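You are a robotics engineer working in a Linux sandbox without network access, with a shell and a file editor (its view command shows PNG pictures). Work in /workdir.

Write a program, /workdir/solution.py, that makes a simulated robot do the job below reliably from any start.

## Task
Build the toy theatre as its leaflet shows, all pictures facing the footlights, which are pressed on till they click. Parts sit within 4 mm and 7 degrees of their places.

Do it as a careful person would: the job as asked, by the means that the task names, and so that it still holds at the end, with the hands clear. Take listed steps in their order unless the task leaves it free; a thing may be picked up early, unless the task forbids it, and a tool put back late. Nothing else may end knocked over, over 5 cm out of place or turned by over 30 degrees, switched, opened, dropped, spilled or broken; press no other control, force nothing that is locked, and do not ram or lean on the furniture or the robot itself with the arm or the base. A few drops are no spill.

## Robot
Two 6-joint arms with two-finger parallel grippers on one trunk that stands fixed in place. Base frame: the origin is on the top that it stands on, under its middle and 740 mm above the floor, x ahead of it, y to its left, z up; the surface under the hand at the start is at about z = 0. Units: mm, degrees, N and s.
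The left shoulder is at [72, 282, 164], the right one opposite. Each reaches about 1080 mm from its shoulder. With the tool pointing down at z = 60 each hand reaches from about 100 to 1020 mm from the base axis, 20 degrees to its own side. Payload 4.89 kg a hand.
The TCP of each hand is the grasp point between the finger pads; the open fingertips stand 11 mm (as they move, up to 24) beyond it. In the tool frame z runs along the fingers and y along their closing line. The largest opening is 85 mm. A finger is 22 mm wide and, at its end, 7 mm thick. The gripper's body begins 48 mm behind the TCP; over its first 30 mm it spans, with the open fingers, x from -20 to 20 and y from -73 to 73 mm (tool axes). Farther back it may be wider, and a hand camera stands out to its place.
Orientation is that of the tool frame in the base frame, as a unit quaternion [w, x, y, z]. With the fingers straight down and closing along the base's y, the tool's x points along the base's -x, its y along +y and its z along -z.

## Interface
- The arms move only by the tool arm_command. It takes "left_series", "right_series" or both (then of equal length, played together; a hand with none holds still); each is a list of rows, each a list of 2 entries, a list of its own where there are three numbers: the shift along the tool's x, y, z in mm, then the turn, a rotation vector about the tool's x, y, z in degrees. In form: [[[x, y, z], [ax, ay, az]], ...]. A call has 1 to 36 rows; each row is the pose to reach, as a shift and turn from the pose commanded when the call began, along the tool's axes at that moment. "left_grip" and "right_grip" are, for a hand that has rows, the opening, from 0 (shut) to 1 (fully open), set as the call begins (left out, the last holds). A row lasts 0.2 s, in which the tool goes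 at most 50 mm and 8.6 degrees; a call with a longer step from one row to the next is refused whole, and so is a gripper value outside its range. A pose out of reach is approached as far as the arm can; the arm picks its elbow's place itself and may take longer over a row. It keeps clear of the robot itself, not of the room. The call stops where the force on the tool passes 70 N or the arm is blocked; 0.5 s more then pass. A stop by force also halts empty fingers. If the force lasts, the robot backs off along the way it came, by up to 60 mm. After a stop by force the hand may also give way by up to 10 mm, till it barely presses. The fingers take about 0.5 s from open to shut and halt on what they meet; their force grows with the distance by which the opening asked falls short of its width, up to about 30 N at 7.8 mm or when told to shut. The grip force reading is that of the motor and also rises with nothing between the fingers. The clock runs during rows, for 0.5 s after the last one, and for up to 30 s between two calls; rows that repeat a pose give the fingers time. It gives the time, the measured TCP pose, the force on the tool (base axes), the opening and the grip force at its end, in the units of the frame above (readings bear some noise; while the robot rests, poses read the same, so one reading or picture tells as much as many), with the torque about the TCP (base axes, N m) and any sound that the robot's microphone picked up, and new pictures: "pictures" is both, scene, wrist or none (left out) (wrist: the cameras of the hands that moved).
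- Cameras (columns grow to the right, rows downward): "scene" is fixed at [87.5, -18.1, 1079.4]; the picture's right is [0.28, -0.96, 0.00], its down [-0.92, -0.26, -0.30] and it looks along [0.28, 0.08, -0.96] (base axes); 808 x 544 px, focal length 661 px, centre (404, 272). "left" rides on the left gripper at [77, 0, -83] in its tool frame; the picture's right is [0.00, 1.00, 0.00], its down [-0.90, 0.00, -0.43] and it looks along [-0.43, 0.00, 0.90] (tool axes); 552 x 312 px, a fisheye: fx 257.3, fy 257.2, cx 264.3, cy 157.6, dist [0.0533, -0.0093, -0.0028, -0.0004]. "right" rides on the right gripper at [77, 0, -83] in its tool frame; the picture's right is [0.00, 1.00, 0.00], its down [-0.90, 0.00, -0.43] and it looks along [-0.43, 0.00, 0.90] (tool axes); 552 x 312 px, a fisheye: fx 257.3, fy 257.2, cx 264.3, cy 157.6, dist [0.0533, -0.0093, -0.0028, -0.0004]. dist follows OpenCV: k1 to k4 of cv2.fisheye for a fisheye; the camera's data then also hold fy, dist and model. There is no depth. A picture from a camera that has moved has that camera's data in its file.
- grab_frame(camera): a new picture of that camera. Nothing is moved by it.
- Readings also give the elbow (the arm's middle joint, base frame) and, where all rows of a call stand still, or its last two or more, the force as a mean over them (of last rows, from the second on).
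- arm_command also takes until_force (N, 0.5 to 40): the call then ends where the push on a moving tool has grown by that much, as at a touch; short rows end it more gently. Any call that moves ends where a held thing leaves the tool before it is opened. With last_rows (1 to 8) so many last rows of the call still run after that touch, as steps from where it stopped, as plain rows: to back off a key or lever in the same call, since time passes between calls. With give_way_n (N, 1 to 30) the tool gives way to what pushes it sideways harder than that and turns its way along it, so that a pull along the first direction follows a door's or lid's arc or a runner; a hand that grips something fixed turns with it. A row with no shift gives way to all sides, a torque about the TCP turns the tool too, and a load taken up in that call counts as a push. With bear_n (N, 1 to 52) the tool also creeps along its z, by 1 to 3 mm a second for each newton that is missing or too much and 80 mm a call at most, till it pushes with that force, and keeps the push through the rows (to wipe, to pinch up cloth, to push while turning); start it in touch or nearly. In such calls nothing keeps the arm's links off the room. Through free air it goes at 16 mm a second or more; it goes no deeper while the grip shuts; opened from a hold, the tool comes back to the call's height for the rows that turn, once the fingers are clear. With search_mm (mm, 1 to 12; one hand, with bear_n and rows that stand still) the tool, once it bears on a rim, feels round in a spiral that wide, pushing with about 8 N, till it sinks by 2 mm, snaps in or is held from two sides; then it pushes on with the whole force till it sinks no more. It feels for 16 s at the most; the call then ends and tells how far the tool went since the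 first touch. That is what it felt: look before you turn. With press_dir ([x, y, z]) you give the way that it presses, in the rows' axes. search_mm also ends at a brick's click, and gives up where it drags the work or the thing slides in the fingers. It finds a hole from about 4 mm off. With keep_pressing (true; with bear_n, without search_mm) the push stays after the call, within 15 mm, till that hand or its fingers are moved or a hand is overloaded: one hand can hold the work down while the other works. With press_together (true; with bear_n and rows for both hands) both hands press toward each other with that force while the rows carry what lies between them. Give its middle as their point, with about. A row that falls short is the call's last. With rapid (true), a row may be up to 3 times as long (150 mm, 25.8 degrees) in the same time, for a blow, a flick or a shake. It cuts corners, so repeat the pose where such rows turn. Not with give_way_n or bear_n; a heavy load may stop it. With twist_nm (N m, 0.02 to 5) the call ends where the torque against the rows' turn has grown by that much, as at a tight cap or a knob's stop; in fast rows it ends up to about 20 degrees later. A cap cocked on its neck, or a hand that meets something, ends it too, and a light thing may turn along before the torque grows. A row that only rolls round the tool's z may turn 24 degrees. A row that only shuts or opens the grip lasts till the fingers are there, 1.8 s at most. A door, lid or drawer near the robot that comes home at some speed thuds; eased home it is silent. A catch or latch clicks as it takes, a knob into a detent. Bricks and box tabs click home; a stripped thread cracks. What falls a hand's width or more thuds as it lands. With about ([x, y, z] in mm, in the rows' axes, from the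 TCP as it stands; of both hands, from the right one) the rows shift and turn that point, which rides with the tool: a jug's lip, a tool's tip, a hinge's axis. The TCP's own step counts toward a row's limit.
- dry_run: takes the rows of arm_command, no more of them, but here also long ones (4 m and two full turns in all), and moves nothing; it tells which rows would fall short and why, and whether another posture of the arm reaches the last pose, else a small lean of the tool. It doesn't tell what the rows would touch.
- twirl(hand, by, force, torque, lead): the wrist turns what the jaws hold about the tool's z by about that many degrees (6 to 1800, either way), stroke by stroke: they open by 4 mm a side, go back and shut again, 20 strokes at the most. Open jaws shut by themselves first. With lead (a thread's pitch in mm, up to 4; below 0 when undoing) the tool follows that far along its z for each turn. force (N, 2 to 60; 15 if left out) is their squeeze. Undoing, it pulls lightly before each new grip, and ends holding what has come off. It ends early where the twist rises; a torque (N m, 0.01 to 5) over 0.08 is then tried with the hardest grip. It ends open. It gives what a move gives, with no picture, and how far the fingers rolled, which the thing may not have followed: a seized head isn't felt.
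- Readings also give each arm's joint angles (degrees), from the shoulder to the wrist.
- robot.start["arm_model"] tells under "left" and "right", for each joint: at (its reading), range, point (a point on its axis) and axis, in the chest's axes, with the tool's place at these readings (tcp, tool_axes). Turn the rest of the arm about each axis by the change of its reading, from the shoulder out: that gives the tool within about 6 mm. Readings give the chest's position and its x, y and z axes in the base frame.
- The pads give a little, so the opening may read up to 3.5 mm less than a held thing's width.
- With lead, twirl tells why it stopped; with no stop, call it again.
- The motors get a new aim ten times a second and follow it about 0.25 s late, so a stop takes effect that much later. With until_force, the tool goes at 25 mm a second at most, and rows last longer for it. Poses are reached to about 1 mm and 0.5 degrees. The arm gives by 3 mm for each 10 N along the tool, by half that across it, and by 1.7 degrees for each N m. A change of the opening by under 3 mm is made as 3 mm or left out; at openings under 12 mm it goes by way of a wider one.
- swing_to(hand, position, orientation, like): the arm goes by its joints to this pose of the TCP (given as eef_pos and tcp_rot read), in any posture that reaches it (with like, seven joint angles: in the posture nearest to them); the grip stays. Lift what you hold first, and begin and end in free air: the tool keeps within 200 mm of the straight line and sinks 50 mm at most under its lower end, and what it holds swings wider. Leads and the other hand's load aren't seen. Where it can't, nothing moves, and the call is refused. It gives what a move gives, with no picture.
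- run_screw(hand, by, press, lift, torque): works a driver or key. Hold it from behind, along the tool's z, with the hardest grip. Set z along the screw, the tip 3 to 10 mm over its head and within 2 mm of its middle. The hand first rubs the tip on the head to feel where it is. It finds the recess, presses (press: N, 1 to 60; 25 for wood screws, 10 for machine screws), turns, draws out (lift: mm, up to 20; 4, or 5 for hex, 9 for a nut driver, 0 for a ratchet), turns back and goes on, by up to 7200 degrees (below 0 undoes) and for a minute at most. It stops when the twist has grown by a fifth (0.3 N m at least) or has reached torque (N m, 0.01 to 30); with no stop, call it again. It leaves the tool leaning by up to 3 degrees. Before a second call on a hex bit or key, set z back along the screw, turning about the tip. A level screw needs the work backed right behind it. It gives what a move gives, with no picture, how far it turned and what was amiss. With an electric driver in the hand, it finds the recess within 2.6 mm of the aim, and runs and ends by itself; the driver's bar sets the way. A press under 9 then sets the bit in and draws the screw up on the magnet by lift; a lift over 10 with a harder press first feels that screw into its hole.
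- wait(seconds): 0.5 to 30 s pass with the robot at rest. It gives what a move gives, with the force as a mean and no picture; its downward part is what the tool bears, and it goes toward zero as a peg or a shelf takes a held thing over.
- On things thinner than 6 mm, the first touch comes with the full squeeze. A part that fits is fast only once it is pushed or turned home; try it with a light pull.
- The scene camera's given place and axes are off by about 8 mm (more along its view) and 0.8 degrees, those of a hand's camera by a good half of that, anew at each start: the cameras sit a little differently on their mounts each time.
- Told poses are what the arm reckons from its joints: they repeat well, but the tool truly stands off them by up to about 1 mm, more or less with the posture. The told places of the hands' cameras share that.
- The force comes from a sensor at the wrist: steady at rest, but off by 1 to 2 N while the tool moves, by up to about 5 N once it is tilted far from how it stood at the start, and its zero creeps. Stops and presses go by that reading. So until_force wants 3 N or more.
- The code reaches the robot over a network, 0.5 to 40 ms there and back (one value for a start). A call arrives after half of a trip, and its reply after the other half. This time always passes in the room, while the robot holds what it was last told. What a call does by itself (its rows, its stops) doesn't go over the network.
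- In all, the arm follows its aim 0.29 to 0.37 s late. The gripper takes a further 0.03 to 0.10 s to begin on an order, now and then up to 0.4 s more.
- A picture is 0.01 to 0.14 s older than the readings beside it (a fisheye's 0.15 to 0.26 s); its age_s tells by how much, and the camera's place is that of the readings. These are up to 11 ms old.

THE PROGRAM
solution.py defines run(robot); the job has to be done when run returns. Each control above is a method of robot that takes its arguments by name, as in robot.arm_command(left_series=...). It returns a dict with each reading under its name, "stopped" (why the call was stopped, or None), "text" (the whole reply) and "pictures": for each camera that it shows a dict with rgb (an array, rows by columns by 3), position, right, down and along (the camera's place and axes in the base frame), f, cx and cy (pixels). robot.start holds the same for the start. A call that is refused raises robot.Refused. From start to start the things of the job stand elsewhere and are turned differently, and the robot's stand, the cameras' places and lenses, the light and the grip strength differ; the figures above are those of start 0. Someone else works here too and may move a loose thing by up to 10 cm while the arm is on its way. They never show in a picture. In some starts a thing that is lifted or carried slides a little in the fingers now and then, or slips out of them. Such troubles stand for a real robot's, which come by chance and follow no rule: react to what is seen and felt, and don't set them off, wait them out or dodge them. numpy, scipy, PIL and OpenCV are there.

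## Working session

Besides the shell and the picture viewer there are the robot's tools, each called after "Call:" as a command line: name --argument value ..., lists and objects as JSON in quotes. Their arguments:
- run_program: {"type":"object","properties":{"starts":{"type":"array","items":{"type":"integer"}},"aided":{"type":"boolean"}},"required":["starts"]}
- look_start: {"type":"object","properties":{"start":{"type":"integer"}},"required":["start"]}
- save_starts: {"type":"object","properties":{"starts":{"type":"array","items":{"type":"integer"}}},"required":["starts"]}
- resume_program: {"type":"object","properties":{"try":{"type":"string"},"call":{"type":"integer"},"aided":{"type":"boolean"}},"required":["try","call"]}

Start 0 reads:
time: 0.0
left_eef_pos: [533.0, 325.5, 244.6]
left_tcp_rot: [0.0, 0.0, 1.0, 0.0]
left_wrist_force: [0.0, 0.0, 0.0]
left_moment: [0.0, 0.0, 0.0]
left_width: 85.2
left_grip_force: 0.1
left_joint angles: [-4.8, -2.0, 0.0, 107.1, 105.1, 90.0, -4.8]
left_elbow: [44.9, 411.9, 589.0]
right_eef_pos: [552.2, -103.1, 289.2]
right_tcp_rot: [0.0, -0.001, 1.0, 0.001]
right_wrist_force: [0.0, 0.0, 0.0]
right_moment: [0.0, 0.0, 0.0]
right_width: 85.2
right_grip_force: 0.0
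right_joint angles: [19.5, 10.9, 0.0, 86.4, 97.3, 89.9, 19.4]
right_elbow: [134.1, -385.9, 581.2]
chest position: [-0.2, 0.3, 164.0]
chest axes: [[1.0, 0.0004, 0.0], [-0.0004, 1.0, 0.0], [0.0, 0.0, 1.0]]
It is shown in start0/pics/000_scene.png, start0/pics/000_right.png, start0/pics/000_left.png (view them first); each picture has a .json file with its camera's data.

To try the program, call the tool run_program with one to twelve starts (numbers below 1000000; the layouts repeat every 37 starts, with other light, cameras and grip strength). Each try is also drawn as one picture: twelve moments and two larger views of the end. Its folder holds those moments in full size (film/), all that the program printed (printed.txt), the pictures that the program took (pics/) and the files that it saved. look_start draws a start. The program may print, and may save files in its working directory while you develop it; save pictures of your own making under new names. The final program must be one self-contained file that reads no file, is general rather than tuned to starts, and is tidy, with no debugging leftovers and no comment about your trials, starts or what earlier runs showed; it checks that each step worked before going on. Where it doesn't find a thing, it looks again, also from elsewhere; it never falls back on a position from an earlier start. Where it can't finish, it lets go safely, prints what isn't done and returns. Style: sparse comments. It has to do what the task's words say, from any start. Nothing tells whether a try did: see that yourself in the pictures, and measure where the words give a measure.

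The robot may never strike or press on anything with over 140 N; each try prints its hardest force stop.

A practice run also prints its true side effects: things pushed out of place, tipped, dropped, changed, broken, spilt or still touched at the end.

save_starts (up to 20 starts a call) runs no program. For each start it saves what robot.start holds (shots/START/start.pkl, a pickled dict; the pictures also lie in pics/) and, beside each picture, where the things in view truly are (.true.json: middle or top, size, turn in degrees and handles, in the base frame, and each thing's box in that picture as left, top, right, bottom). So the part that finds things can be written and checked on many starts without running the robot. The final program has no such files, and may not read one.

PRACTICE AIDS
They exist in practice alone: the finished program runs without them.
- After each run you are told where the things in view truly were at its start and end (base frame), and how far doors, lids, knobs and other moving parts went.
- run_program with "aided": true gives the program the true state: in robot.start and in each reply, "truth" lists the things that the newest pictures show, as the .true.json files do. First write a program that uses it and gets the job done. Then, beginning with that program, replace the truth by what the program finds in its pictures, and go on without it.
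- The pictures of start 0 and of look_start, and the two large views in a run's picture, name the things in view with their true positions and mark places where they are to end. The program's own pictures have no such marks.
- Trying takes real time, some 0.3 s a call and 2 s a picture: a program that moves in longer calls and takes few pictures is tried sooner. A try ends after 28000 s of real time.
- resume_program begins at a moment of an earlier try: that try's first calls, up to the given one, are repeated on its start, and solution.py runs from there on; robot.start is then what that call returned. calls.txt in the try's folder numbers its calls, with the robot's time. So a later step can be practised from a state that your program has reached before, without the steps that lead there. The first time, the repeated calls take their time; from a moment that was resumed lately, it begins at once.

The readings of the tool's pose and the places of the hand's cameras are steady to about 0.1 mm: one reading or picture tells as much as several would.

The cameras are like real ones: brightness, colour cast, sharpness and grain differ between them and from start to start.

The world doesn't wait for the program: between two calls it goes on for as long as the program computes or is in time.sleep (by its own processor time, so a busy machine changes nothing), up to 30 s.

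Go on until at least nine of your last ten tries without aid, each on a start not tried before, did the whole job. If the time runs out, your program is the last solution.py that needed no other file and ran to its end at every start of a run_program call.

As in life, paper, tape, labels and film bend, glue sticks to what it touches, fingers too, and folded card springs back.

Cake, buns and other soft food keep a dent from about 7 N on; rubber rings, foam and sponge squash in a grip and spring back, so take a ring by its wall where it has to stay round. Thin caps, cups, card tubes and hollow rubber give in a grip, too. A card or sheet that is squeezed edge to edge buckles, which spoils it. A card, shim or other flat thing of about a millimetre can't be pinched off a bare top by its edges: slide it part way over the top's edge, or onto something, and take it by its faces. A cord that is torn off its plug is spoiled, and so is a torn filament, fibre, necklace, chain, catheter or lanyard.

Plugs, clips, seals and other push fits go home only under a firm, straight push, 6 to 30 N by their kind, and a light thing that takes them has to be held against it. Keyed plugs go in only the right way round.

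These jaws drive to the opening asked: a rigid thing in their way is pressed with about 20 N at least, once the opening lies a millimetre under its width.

```bash
cd /workdir; ls -laR . | head -50; cat start0/pics/*.json; nproc; free -g; python3 -c "import sys, cv2, numpy, scipy; print(sys.version, cv2.__version__, numpy.__version__, scipy.__version__)"
```

```text
.:
total 16
drwxr-xr-x  4 agent agent 4096 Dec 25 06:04 .
drwxr-xr-x 22 root  root  4096 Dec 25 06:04 ..
drwxr-xr-x  2 agent agent 4096 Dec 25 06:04 pics
drwxr-xr-x  3 agent agent 4096 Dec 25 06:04 start0

./pics:
total 8
drwxr-xr-x 2 agent agent 4096 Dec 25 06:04 .
drwxr-xr-x 4 agent agent 4096 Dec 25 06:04 ..

./start0:
total 12
drwxr-xr-x 3 agent agent 4096 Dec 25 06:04 .
drwxr-xr-x 4 agent agent 4096 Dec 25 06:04 ..
drwxr-xr-x 2 agent agent 4096 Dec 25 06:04 pics

./start0/pics:
total 1116
drwxr-xr-x 2 agent agent   4096 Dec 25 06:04 .
drwxr-xr-x 3 agent agent   4096 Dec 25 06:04 ..
-rw-r--r-- 1 agent agent    269 Jan  1  1970 000_left.json
-rw-r--r-- 1 agent agent 272315 Jan  1  1970 000_left.png
-rw-r--r-- 1 agent agent    270 Jan  1  1970 000_right.json
-rw-r--r-- 1 agent agent 272688 Jan  1  1970 000_right.png
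-rw-r--r-- 1 agent agent    193 Jan  1  1970 000_scene.json
-rw-r--r-- 1 agent agent 572054 Jan  1  1970 000_scene.png
{"position": [456.4, 324.8, 327.6], "right": [-0.0001, 1.0, 0.0015], "down": [0.9026, -0.0006, 0.4306], "along": [0.4306, 0.0013, -0.9026], "f": 257.3, "cx": 264.3, "cy": 157.6, "fy": 257.2, "dist": [0.0533, -0.0093, -0.0028, -0.0004], "model": "fisheye", "age_s": 0.2}{"position": [475.5, -103.6, 371.9], "right": [-0.001, 1.0, 0.0038], "down": [0.9028, -0.0007, 0.4301], "along": [0.4301, 0.0039, -0.9028], "f": 257.3, "cx": 264.3, "cy": 157.6, "fy": 257.2, "dist": [0.0533, -0.0093, -0.0028, -0.0004], "model": "fisheye", "age_s": 0.21}{"position": [87.5, -18.1, 1079.4], "right": [0.2762, -0.9611, 0.0], "down": [-0.918, -0.2638, -0.296], "along": [0.2845, 0.0818, -0.9552], "f": 661.4, "cx": 404.0, "cy": 272.0, "age_s": 0.102}2
               total        used        free      shared  buff/cache   available
Mem:               3           0           3           0           0           3
Swap:              0           0           0
3.13.15 (main, Aug  5 2026, 12:25:43) [GCC 15.3.0] 4.12.0 2.3.5 1.16.1
```

View /workdir/start0/pics/000_scene.png

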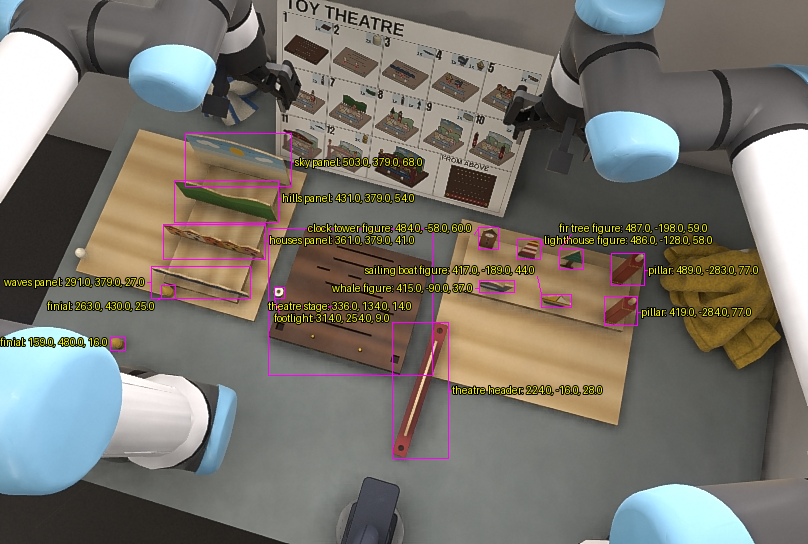

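View /workdir/start0/pics/000_right.png

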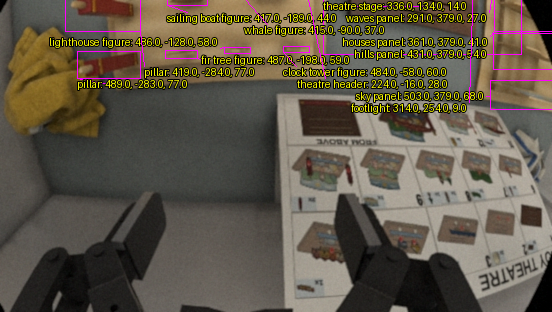

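View /workdir/start0/pics/000_left.png

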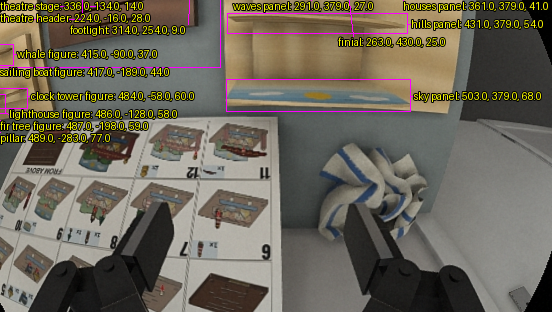

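Call:
save_starts --starts '[0,1,2,3,4,5,6,7,8,9,10,11,12,13,14,15,16,17,18,19]'

```text
shots/0: start.pkl, pics/000_scene.true.json, pics/000_right.true.json, pics/000_left.true.json
shots/1: start.pkl, pics/000_scene.true.json, pics/000_right.true.json, pics/000_left.true.json
shots/2: start.pkl, pics/000_scene.true.json, pics/000_right.true.json, pics/000_left.true.json
shots/3: start.pkl, pics/000_scene.true.json, pics/000_right.true.json, pics/000_left.true.json
shots/4: start.pkl, pics/000_scene.true.json, pics/000_right.true.json, pics/000_left.true.json
shots/5: start.pkl, pics/000_scene.true.json, pics/000_right.true.json, pics/000_left.true.json
shots/6: start.pkl, pics/000_scene.true.json, pics/000_right.true.json, pics/000_left.true.json
shots/7: start.pkl, pics/000_scene.true.json, pics/000_right.true.json, pics/000_left.true.json
shots/8: start.pkl, pics/000_scene.true.json, pics/000_right.true.json, pics/000_left.true.json
shots/9: start.pkl, pics/000_scene.true.json, pics/000_right.true.json, pics/000_left.true.json
shots/10: start.pkl, pics/000_scene.true.json, pics/000_right.true.json, pics/000_left.true.json
shots/11: start.pkl, pics/000_scene.true.json, pics/000_right.true.json, pics/000_left.true.json
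shots/12: start.pkl, pics/000_scene.true.json, pics/000_right.true.json, pics/000_left.true.json
shots/13: start.pkl, pics/000_scene.true.json, pics/000_right.true.json, pics/000_left.true.json
shots/14: start.pkl, pics/000_scene.true.json, pics/000_right.true.json, pics/000_left.true.json
shots/15: start.pkl, pics/000_scene.true.json, pics/000_right.true.json, pics/000_left.true.json
shots/16: start.pkl, pics/000_scene.true.json, pics/000_right.true.json, pics/000_left.true.json
shots/17: start.pkl, pics/000_scene.true.json, pics/000_right.true.json, pics/000_left.true.json
shots/18: start.pkl, pics/000_scene.true.json, pics/000_right.true.json, pics/000_left.true.json
shots/19: start.pkl, pics/000_scene.true.json, pics/000_right.true.json, pics/000_left.true.json
```

Call:
look_start --start 1

```text
time: 0.0
left_eef_pos: [661.8, 292.6, 271.5]
left_tcp_rot: [0.001, -0.001, 1.0, 0.0]
left_wrist_force: [0.0, 0.0, 0.0]
left_moment: [0.0, 0.0, 0.0]
left_width: 85.1
left_grip_force: 0.0
left_joint angles: [-0.6, 15.4, 0.0, 83.4, 98.9, 90.0, -0.6]
left_elbow: [173.1, 414.0, 573.9]
right_eef_pos: [607.2, -251.2, 308.9]
right_tcp_rot: [0.0, 0.0, 1.0, 0.0]
right_wrist_force: [0.0, 0.0, 0.0]
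right_moment: [0.0, 0.0, 0.0]
right_width: 85.1
right_grip_force: 0.0
right_joint angles: [3.6, 9.0, 0.0, 85.8, 94.8, 90.0, 3.6]
right_elbow: [126.1, -409.0, 584.0]
chest position: [0.1, 0.2, 164.1]
chest axes: [[1.0, 0.0, 0.0], [0.0, 1.0, 0.0], [0.0, 0.0, 1.0]]
pictures: runs/002_start1/pics/000_scene.png, runs/002_start1/pics/000_right.png, runs/002_start1/pics/000_left.png
```

Call:
save_starts --starts '[20,21,22,23,24,25,26,27,28,29,30,31,32,33,34,35,36]'

```text
shots/20: start.pkl, pics/000_scene.true.json, pics/000_right.true.json, pics/000_left.true.json
shots/21: start.pkl, pics/000_scene.true.json, pics/000_right.true.json, pics/000_left.true.json
shots/22: start.pkl, pics/000_scene.true.json, pics/000_right.true.json, pics/000_left.true.json
shots/23: start.pkl, pics/000_scene.true.json, pics/000_right.true.json, pics/000_left.true.json
shots/24: start.pkl, pics/000_scene.true.json, pics/000_right.true.json, pics/000_left.true.json
shots/25: start.pkl, pics/000_scene.true.json, pics/000_right.true.json, pics/000_left.true.json
shots/26: start.pkl, pics/000_scene.true.json, pics/000_right.true.json, pics/000_left.true.json
shots/27: start.pkl, pics/000_scene.true.json, pics/000_right.true.json, pics/000_left.true.json
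shots/28: start.pkl, pics/000_scene.true.json, pics/000_right.true.json, pics/000_left.true.json
shots/29: start.pkl, pics/000_scene.true.json, pics/000_right.true.json, pics/000_left.true.json
shots/30: start.pkl, pics/000_scene.true.json, pics/000_right.true.json, pics/000_left.true.json
shots/31: start.pkl, pics/000_scene.true.json, pics/000_right.true.json, pics/000_left.true.json
shots/32: start.pkl, pics/000_scene.true.json, pics/000_right.true.json, pics/000_left.true.json
shots/33: start.pkl, pics/000_scene.true.json, pics/000_right.true.json, pics/000_left.true.json
shots/34: start.pkl, pics/000_scene.true.json, pics/000_right.true.json, pics/000_left.true.json
shots/35: start.pkl, pics/000_scene.true.json, pics/000_right.true.json, pics/000_left.true.json
shots/36: start.pkl, pics/000_scene.true.json, pics/000_right.true.json, pics/000_left.true.json
```

```bash
cd /workdir; ls -R shots/0; cat shots/0/pics/000_scene.true.json; echo; python3 -c "
import pickle,pprint
s=pickle.load(open('shots/0/start.pkl','rb'))
for k,v in s.items():
    if k=='pictures':
        for c,p in v.items(): print(c,{a:(b if a!='rgb' else b.shape) for a,b in p.items()})
    else: print(k,':',v)
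"
```

```text
shots/0:
pics
start.pkl

shots/0/pics:
000_left.json
000_left.png
000_left.true.json
000_right.json
000_right.png
000_right.true.json
000_scene.json
000_scene.png
000_scene.true.json
{"time_s": 0.0, "things": [{"name": "theatre stage", "centre": [336.0, 134.0, 14.0], "size": [224.0, 196.0, 28.0], "yaw": -90.0, "tilt": 0, "foot_top_z": [0.0, 28.0], "box": [268, 228, 432, 375]}, {"name": "waves panel", "centre": [291.0, 379.0, 27.0], "size": [168.0, 3.0, 36.0], "yaw": -90.0, "tilt": 0, "foot_top_z": [9.0, 46.0], "box": [151, 266, 250, 298]}, {"name": "sailing boat figure", "centre": [417.0, -189.0, 44.0], "size": [50.0, 3.0, 70.0], "yaw": -89.0, "tilt": 0, "foot_top_z": [9.0, 79.0], "box": [541, 294, 571, 307]}, {"name": "whale figure", "centre": [415.0, -90.0, 37.0], "size": [53.0, 3.0, 56.0], "yaw": -89.0, "tilt": 0, "foot_top_z": [9.0, 65.0], "box": [479, 280, 514, 292]}, {"name": "lighthouse figure", "centre": [486.0, -128.0, 58.0], "size": [30.0, 3.0, 98.0], "yaw": -89.0, "tilt": 0, "foot_top_z": [9.0, 107.0], "box": [517, 239, 540, 259]}, {"name": "houses panel", "centre": [361.0, 379.0, 41.0], "size": [168.0, 3.0, 64.0], "yaw": -90.0, "tilt": 0, "foot_top_z": [9.0, 73.0], "box": [163, 224, 265, 259]}, {"name": "fir tree figure", "centre": [487.0, -198.0, 59.0], "size": [36.0, 3.0, 100.0], "yaw": -89.0, "tilt": 0, "foot_top_z": [9.0, 109.0], "box": [559, 249, 583, 269]}, {"name": "clock tower figure", "centre": [484.0, -58.0, 60.0], "size": [24.0, 3.0, 102.0], "yaw": -89.0, "tilt": 0, "foot_top_z": [9.0, 111.0], "box": [478, 227, 498, 249]}, {"name": "hills panel", "centre": [431.0, 379.0, 54.0], "size": [168.0, 3.0, 90.0], "yaw": -90.0, "tilt": 0, "foot_top_z": [9.0, 99.0], "box": [174, 180, 278, 222]}, {"name": "sky panel", "centre": [503.0, 379.0, 68.0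], "size": [168.0, 3.0, 118.0], "yaw": -90.0, "tilt": 2, "foot_top_z": [9.0, 128.0], "box": [185, 133, 291, 186]}, {"name": "pillar", "centre": [419.0, -284.0, 77.0], "size": [18.0, 18.0, 136.0], "yaw": -89.0, "tilt": 0, "foot_top_z": [9.0, 145.0], "box": [604, 296, 637, 325]}, {"name": "finial", "centre": [263.0, 430.0, 25.0], "size": [17.0, 17.0, 31.0], "yaw": -16.0, "tilt": 0, "foot_top_z": [9.0, 40.0], "box": [161, 285, 175, 298]}, {"name": "pillar", "centre": [489.0, -283.0, 77.0], "size": [18.0, 18.0, 136.0], "yaw": -89.0, "tilt": 0, "foot_top_z": [9.0, 145.0], "box": [611, 253, 644, 285]}, {"name": "finial", "centre": [159.0, 480.0, 16.0], "size": [17.0, 17.0, 31.0], "yaw": -86.0, "tilt": 0, "foot_top_z": [0.0, 31.0], "box": [110, 337, 125, 350]}, {"name": "theatre header", "centre": [224.0, -16.0, 28.0], "size": [220.0, 22.0, 42.0], "yaw": -3.0, "tilt": 4, "foot_top_z": [0.0, 57.0], "box": [392, 322, 448, 458]}, {"name": "footlight", "centre": [314.0, 254.0, 9.0], "size": [16.0, 16.0, 17.0], "yaw": 158.0, "tilt": 180, "foot_top_z": [0.0, 17.0], "box": [274, 287, 284, 298]}]}
stopped : None
text : time: 0.0
left_eef_pos: [533.0, 325.5, 244.6]
left_tcp_rot: [0.0, 0.0, 1.0, 0.0]
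left_wrist_force: [0.0, 0.0, 0.0]
left_moment: [0.0, 0.0, 0.0]
left_width: 85.2
left_grip_force: 0.1
left_joint angles: [-4.8, -2.0, 0.0, 107.1, 105.1, 90.0, -4.8]
left_elbow: [44.9, 411.9, 589.0]
right_eef_pos: [552.2, -103.1, 289.2]
right_tcp_rot: [0.0, -0.001, 1.0, 0.001]
right_wrist_force: [0.0, 0.0, 0.0]
right_moment: [0.0, 0.0, 0.0]
right_width: 85.2
right_grip_force: 0.0
right_joint angles: [19.5, 10.9, 0.0, 86.4, 97.3, 89.9, 19.4]
right_elbow: [134.1, -385.9, 581.2]
chest position: [-0.2, 0.3, 164.0]
chest axes: [[1.0, 0.0004, 0.0], [-0.0004, 1.0, 0.0], [0.0, 0.0, 1.0]]
time : 0.0
left_eef_pos : [533.0, 325.5, 244.6]
left_tcp_rot : [0.0, 0.0, 1.0, 0.0]
left_wrist_force : [0.0, 0.0, 0.0]
left_moment : [0.0, 0.0, 0.0]
left_width : 85.2
left_grip_force : 0.1
left_joint angles : [-4.8, -2.0, 0.0, 107.1, 105.1, 90.0, -4.8]
left_elbow : [44.9, 411.9, 589.0]
right_eef_pos : [552.2, -103.1, 289.2]
right_tcp_rot : [0.0, -0.001, 1.0, 0.001]
right_wrist_force : [0.0, 0.0, 0.0]
right_moment : [0.0, 0.0, 0.0]
right_width : 85.2
right_grip_force : 0.0
right_joint angles : [19.5, 10.9, 0.0, 86.4, 97.3, 89.9, 19.4]
right_elbow : [134.1, -385.9, 581.2]
chest position : [-0.2, 0.3, 164.0]
chest axes : [[1.0, 0.0004, 0.0], [-0.0004, 1.0, 0.0], [0.0, 0.0, 1.0]]
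scene {'position': array([  87.5,  -18.1, 1079.4]), 'right': array([ 0.2762, -0.9611,  0.    ]), 'down': array([-0.918 , -0.2638, -0.296 ]), 'along': array([ 0.2845,  0.0818, -0.9552]), 'f': 661.4, 'cx': 404.0, 'cy': 272.0, 'age_s': 0.102, 'rgb': (544, 808, 3)}
right {'position': array([ 475.5, -103.6,  371.9]), 'right': array([-0.001 ,  1.    ,  0.0038]), 'down': array([ 9.028e-01, -7.000e-04,  4.301e-01]), 'along': array([ 0.4301,  0.0039, -0.9028]), 'f': 257.3, 'cx': 264.3, 'cy': 157.6, 'fy': 257.2, 'dist': array([ 0.0533, -0.0093, -0.0028, -0.0004]), 'model': 'fisheye', 'age_s': 0.21, 'rgb': (312, 552, 3)}
left {'position': array([456.4, 324.8, 327.6]), 'right': array([-1.0e-04,  1.0e+00,  1.5e-03]), 'down': array([ 9.026e-01, -6.000e-04,  4.306e-01]), 'along': array([ 0.4306,  0.0013, -0.9026]), 'f': 257.3, 'cx': 264.3, 'cy': 157.6, 'fy': 257.2, 'dist': array([ 0.0533, -0.0093, -0.0028, -0.0004]), 'model': 'fisheye', 'age_s': 0.2, 'rgb': (312, 552, 3)}
arm_model : {'left': {'at': [-4.8, -2.03, 0.0, 107.12, 105.09, 89.97, -4.79], 'range': [[-170.0, 170.0], [-95.0, 112.0], [0.0, 0.0], [2.0, 164.0], [-66.0, 273.0], [-170.0, 170.0], [-175.0, 175.0]], 'point': [[60.0, 420.0, 0.0], [71.6, 282.5, 0.0], [71.6, 282.5, 0.0], [45.6, 411.8, 424.8], [422.7, 443.5, 322.7], [433.3, 316.9, 322.7], [533.0, 325.2, 222.7]], 'axis': [[0.0, 0.0, -1.0], [-0.0838, 0.9965, 0.0], [0.0, 0.0, 0.0], [-0.0838, 0.9965, 0.0], [0.0838, -0.9965, 0.0], [0.9965, 0.0838, 0.0], [-0.0001, 0.0005, 1.0]], 'slides': [False, False, False, False, False, False, False], 'tcp': [533.0, 325.2, 80.7], 'tool_axes': [[-1.0, -0.0003, -0.0001], [-0.0003, 1.0, -0.0005], [0.0001, -0.0005, -1.0]]}, 'right': {'at': [19.5, 10.94, 0.0, 86.38, 97.32, 89.91, 19.44], 'range': [[-170.0, 170.0], [-95.0, 112.0], [0.0, 0.0], [2.0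, 164.0], [-66.0, 273.0], [-170.0, 170.0], [-175.0, 175.0]], 'point': [[60.0, -420.0, 0.0], [13.9, -289.9, 0.0], [13.9, -289.9, 0.0], [133.7, -386.5, 417.3], [500.2, -256.7, 367.3], [457.8, -137.0, 367.3], [552.0, -103.4, 267.3]], 'axis': [[0.0, 0.0, 1.0], [-0.3338, 0.9426, 0.0], [0.0, 0.0, 0.0], [-0.3338, 0.9426, 0.0], [0.3338, -0.9426, 0.0], [-0.9426, -0.3338, 0.0], [-0.0006, 0.0015, -1.0]], 'slides': [False, False, False, False, False, False, False], 'tcp': [552.0, -103.2, 125.3], 'tool_axes': [[-1.0, -0.001, 0.0006], [-0.001, 1.0, 0.0015], [-0.0006, 0.0015, -1.0]]}}
```

View /workdir/runs/002_start1/pics/000_scene.png

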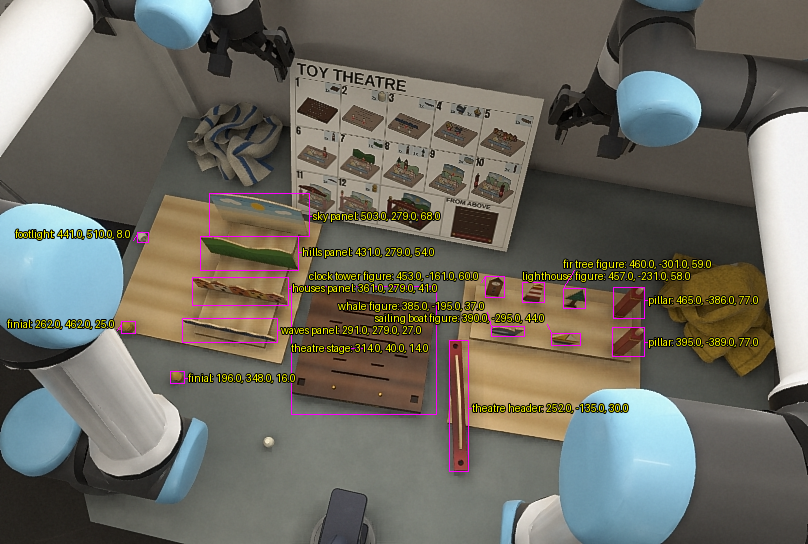

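```bash
cd /workdir; mkdir -p tmp; python3 -c "
import cv2,numpy as np
im=cv2.imread('shots/1/pics/000_scene.png')
cv2.imwrite('tmp/a.png',cv2.resize(im[50:260,280:560],None,fx=5,fy=5,interpolation=cv2.INTER_CUBIC))
cv2.imwrite('tmp/b.png',cv2.resize(im[170:490,100:680],None,fx=2.6,fy=2.6,interpolation=cv2.INTER_CUBIC))
"
python3 - <<'E'
import json
for s in range(37):
    t=json.load(open(f'/workdir/shots/{s}/pics/000_scene.true.json'))['things']
    print(s,' | '.join(f"{x['name'].replace('theatre ','').replace(' figure','').replace(' panel','')[:6]} {x['centre'][0]:.0f},{x['centre'][1]:.0f},{x['centre'][2]:.0f} y{x['yaw']:.0f} t{x['tilt']}" for x in t if x['name'] in ('theatre stage','theatre header','finial','footlight')))
E
```

```text
0 stage 336,134,14 y-90 t0 | finial 263,430,25 y-16 t0 | finial 159,480,16 y-86 t0 | header 224,-16,28 y-3 t4 | footli 314,254,9 y158 t180
1 stage 314,40,14 y-87 t0 | finial 196,348,16 y-18 t0 | finial 262,462,25 y-48 t0 | header 252,-135,30 y13 t0 | footli 441,510,8 y154 t96
2 stage 355,-6,14 y-92 t0 | finial 508,62,16 y34 t0 | finial 240,244,8 y-89 t88 | header 195,-229,28 y-156 t4 | footli 577,377,9 y121 t0
3 stage 358,44,14 y-94 t0 | finial 203,356,16 y-9 t0 | finial 222,475,16 y34 t0 | header 277,-220,30 y-33 t0 | footli 154,324,9 y163 t0
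4 stage 349,118,14 y-89 t0 | finial 466,211,8 y7 t89 | finial 185,473,16 y-166 t0 | header 679,-203,21 y-98 t0 | footli 180,183,9 y-4 t0
5 stage 286,-16,14 y-90 t0 | finial 449,474,16 y145 t0 | finial 298,415,25 y-48 t0 | header 224,-290,30 y-108 t0 | footli 346,468,9 y-130 t0
6 stage 314,41,14 y-96 t0 | finial 482,518,16 y92 t0 | finial 194,386,16 y-122 t0 | header 206,-192,28 y18 t4 | footli 279,468,18 y-164 t0
7 stage 326,35,14 y-89 t0 | finial 183,334,16 y161 t0 | header 269,-366,30 y-109 t0 | footli 384,167,8 y4 t88 | footli 76,120,9 y-119 t0
8 stage 349,39,14 y-89 t0 | finial 212,255,16 y-42 t0 | finial 521,110,16 y-132 t0 | header 300,-240,30 y136 t0 | footli 319,524,8 y97 t90
9 stage 316,-4,14 y-93 t0 | finial 258,274,25 y29 t0 | finial 480,465,8 y-7 t87 | header 532,-365,27 y66 t7 | footli 168,313,9 y-97 t0
10 stage 358,34,14 y-91 t0 | finial 217,362,16 y-65 t0 | finial 485,128,16 y71 t0 | header 275,-386,30 y-135 t0 | footli 414,494,18 y-110 t0
11 stage 330,35,14 y-89 t0 | finial 421,485,25 y55 t0 | header 249,-247,30 y-42 t0 | footli 180,406,9 y-106 t0
12 stage 343,35,14 y-84 t0 | finial 262,271,25 y166 t0 | header 312,-381,30 y-117 t0 | footli 154,230,9 y-97 t0 | footli 208,289,9 y-64 t0
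13 stage 348,38,14 y-89 t0 | finial 58,147,16 y-120 t0 | finial 427,488,25 y29 t0 | header 246,-234,30 y-140 t0 | footli 135,313,9 y155 t0
14 stage 321,17,14 y-90 t0 | finial 306,408,25 y41 t0 | header 343,-277,30 y-93 t0 | footli 201,410,9 y3 t0 | footli 425,492,18 y-45 t0
15 stage 336,134,14 y-90 t0 | finial 463,620,16 y-51 t0 | finial 501,243,16 y-52 t0 | header 344,-192,30 y-90 t0 | footli 224,369,8 y168 t87
16 stage 336,34,14 y-90 t0 | finial 184,166,16 y-12 t0 | finial 261,246,25 y103 t0 | header 305,-357,30 y-115 t0 | footli 135,295,9 y2 t0
17 stage 361,35,14 y-89 t0 | finial 218,298,16 y-173 t0 | finial 654,462,17 y78 t16 | header 203,-230,27 y60 t6 | footli 193,410,9 y149 t0
18 stage 216,88,14 y-94 t0 | finial 501,512,16 y113 t0 | finial 159,490,25 y-77 t0 | header 228,-294,30 y91 t0 | footli 137,306,9 y-131 t139
19 stage 338,44,14 y-92 t0 | finial 197,200,16 y-170 t0 | finial 187,324,16 y-50 t0 | header 235,-306,30 y-36 t0 | footli 243,341,8 y-92 t90
20 stage 328,46,14 y-87 t0 | finial 344,492,25 y177 t0 | finial 137,305,16 y-47 t0 | header 252,-346,30 y-125 t0 | footli 195,328,9 y106 t0
21 stage 336,134,14 y-90 t0 | finial 150,304,16 y161 t0 | finial 406,594,25 y104 t0 | header 348,-205,30 y101 t0 | footli 193,159,9 y-168 t0
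22 stage 336,34,14 y-90 t0 | finial 529,483,25 y13 t0 | finial 218,389,16 y146 t0 | header 328,-283,30 y-96 t0 | footli 301,482,18 y-142 t0
23 stage 320,48,14 y-91 t0 | finial 198,357,16 y177 t0 | finial 263,371,25 y175 t0 | header 214,-296,29 y29 t4 | footli 153,144,9 y61 t0
24 stage 333,28,14 y-83 t0 | finial 500,134,16 y43 t0 | finial 269,487,25 y-141 t0 | header 230,-308,29 y-176 t4 | footli 259,429,18 y5 t0
25 stage 323,37,14 y-94 t0 | finial 202,278,16 y-178 t0 | finial 399,491,25 y-161 t0 | header 298,-210,30 y73 t0 | footli 265,344,18 y-144 t0
26 stage 345,28,14 y-90 t0 | finial 149,174,16 y-72 t0 | finial 579,424,8 y57 t87 | header 236,-343,30 y-159 t0 | footli 133,300,9 y41 t0
27 stage 289,36,14 y-89 t0 | finial 210,354,25 y-18 t0 | finial 432,96,16 y158 t0 | header 134,-176,28 y-4 t4 | footli 283,385,18 y-148 t0
28 stage 242,-13,14 y-90 t0 | finial 122,244,16 y93 t0 | finial 360,444,25 y-38 t0 | header 151,-249,30 y51 t0 | footli 221,463,9 y9 t0
29 stage 291,134,14 y-99 t0 | finial 424,624,16 y-163 t0 | finial 216,547,25 y155 t0 | header 251,-218,30 y99 t0 | footli 214,411,18 y-175 t0
30 stage 318,41,14 y-90 t0 | finial 321,383,25 y-46 t0 | finial 443,511,16 y146 t0 | header 250,-335,30 y29 t0 | footli 189,375,9 y-122 t0
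31 stage 351,37,14 y-98 t0 | finial 475,488,25 y-129 t0 | finial 329,478,25 y36 t0 | header 564,-297,26 y50 t4 | footli 142,200,9 y143 t0
32 stage 322,24,14 y-91 t0 | finial 395,205,25 y-151 t0 | finial 328,496,25 y-144 t0 | header 219,-188,29 y43 t5 | footli 184,346,9 y-152 t0
33 stage 336,34,14 y-90 t0 | finial 240,322,8 y-89 t89 | finial 573,466,16 y-72 t0 | header 256,-262,30 y80 t0 | footli 245,223,8 y-73 t88
34 stage 336,33,14 y-88 t0 | finial 455,485,25 y-29 t0 | finial 497,167,16 y124 t0 | header 239,-186,29 y3 t4 | footli 328,470,18 y96 t0
35 stage 331,-12,14 y-90 t0 | finial 279,382,25 y-167 t0 | finial 487,31,16 y-57 t0 | header 336,-342,30 y-99 t0 | footli 210,434,9 y-88 t0
36 stage 352,129,14 y-90 t0 | finial 476,615,8 y10 t87 | finial 287,534,25 y-28 t0 | header 261,-153,30 y87 t0 | footli 195,223,9 y-112 t0
```

View /workdir/tmp/a.png

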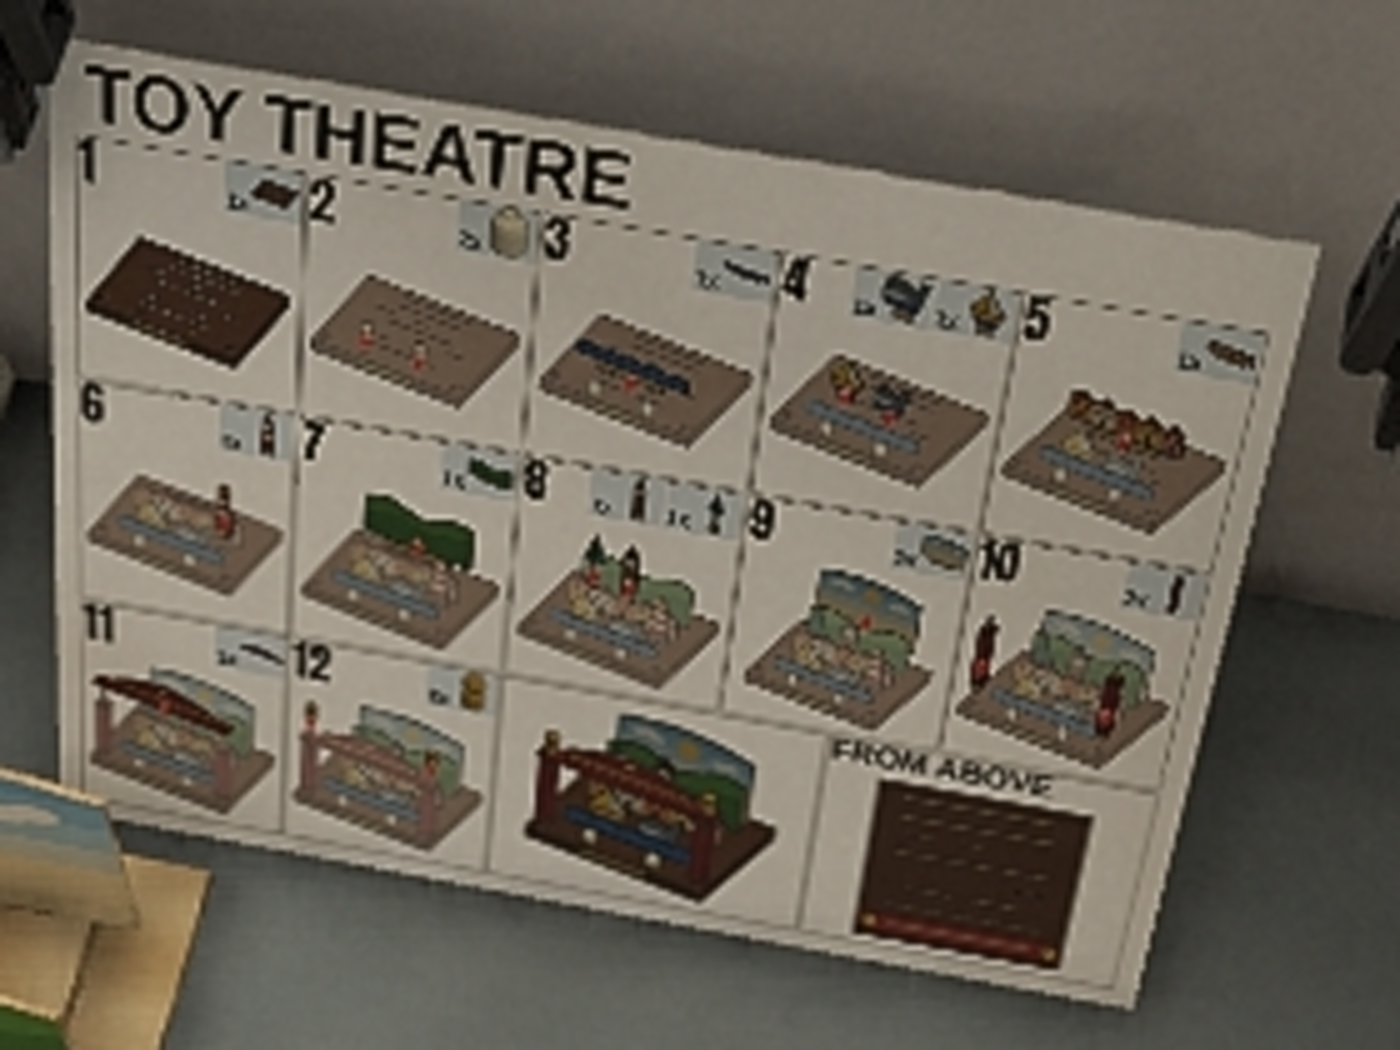

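View /workdir/tmp/b.png

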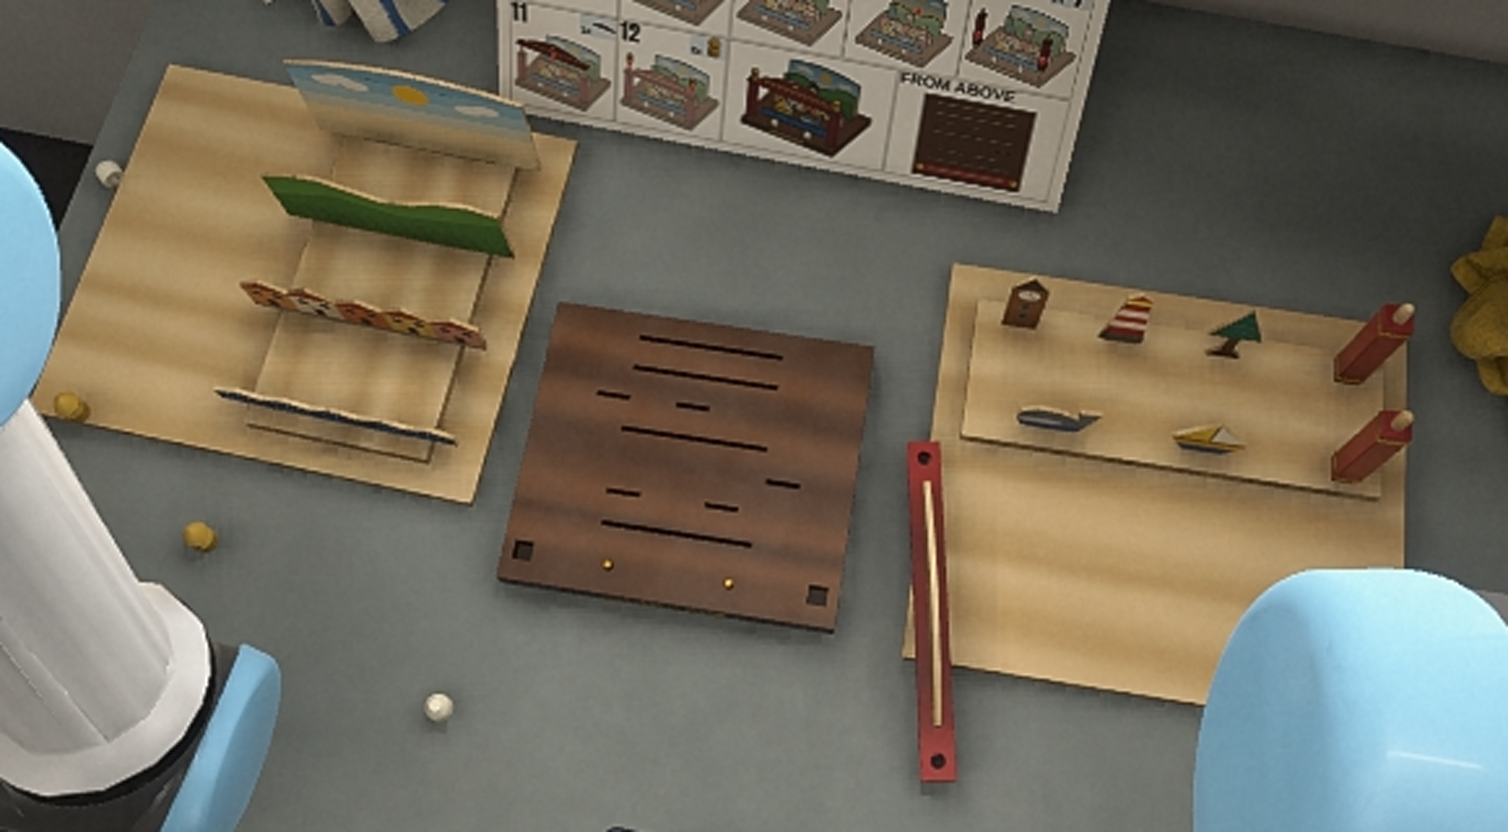

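```bash
cd /workdir; python3 -c "
import cv2,numpy as np
for k in range(7):
    ims=[]
    for s in range(k*6,k*6+6):
        im=cv2.imread(f'shots/{min(s,36)}/pics/000_scene.png'); cv2.putText(im,str(s),(10,30),0,1,(0,0,255),2); ims.append(im)
    cv2.imwrite(f'tmp/m{k}.png',np.vstack([np.hstack(ims[i:i+2]) for i in (0,2,4)]))
"
```

```text
(no output)
```

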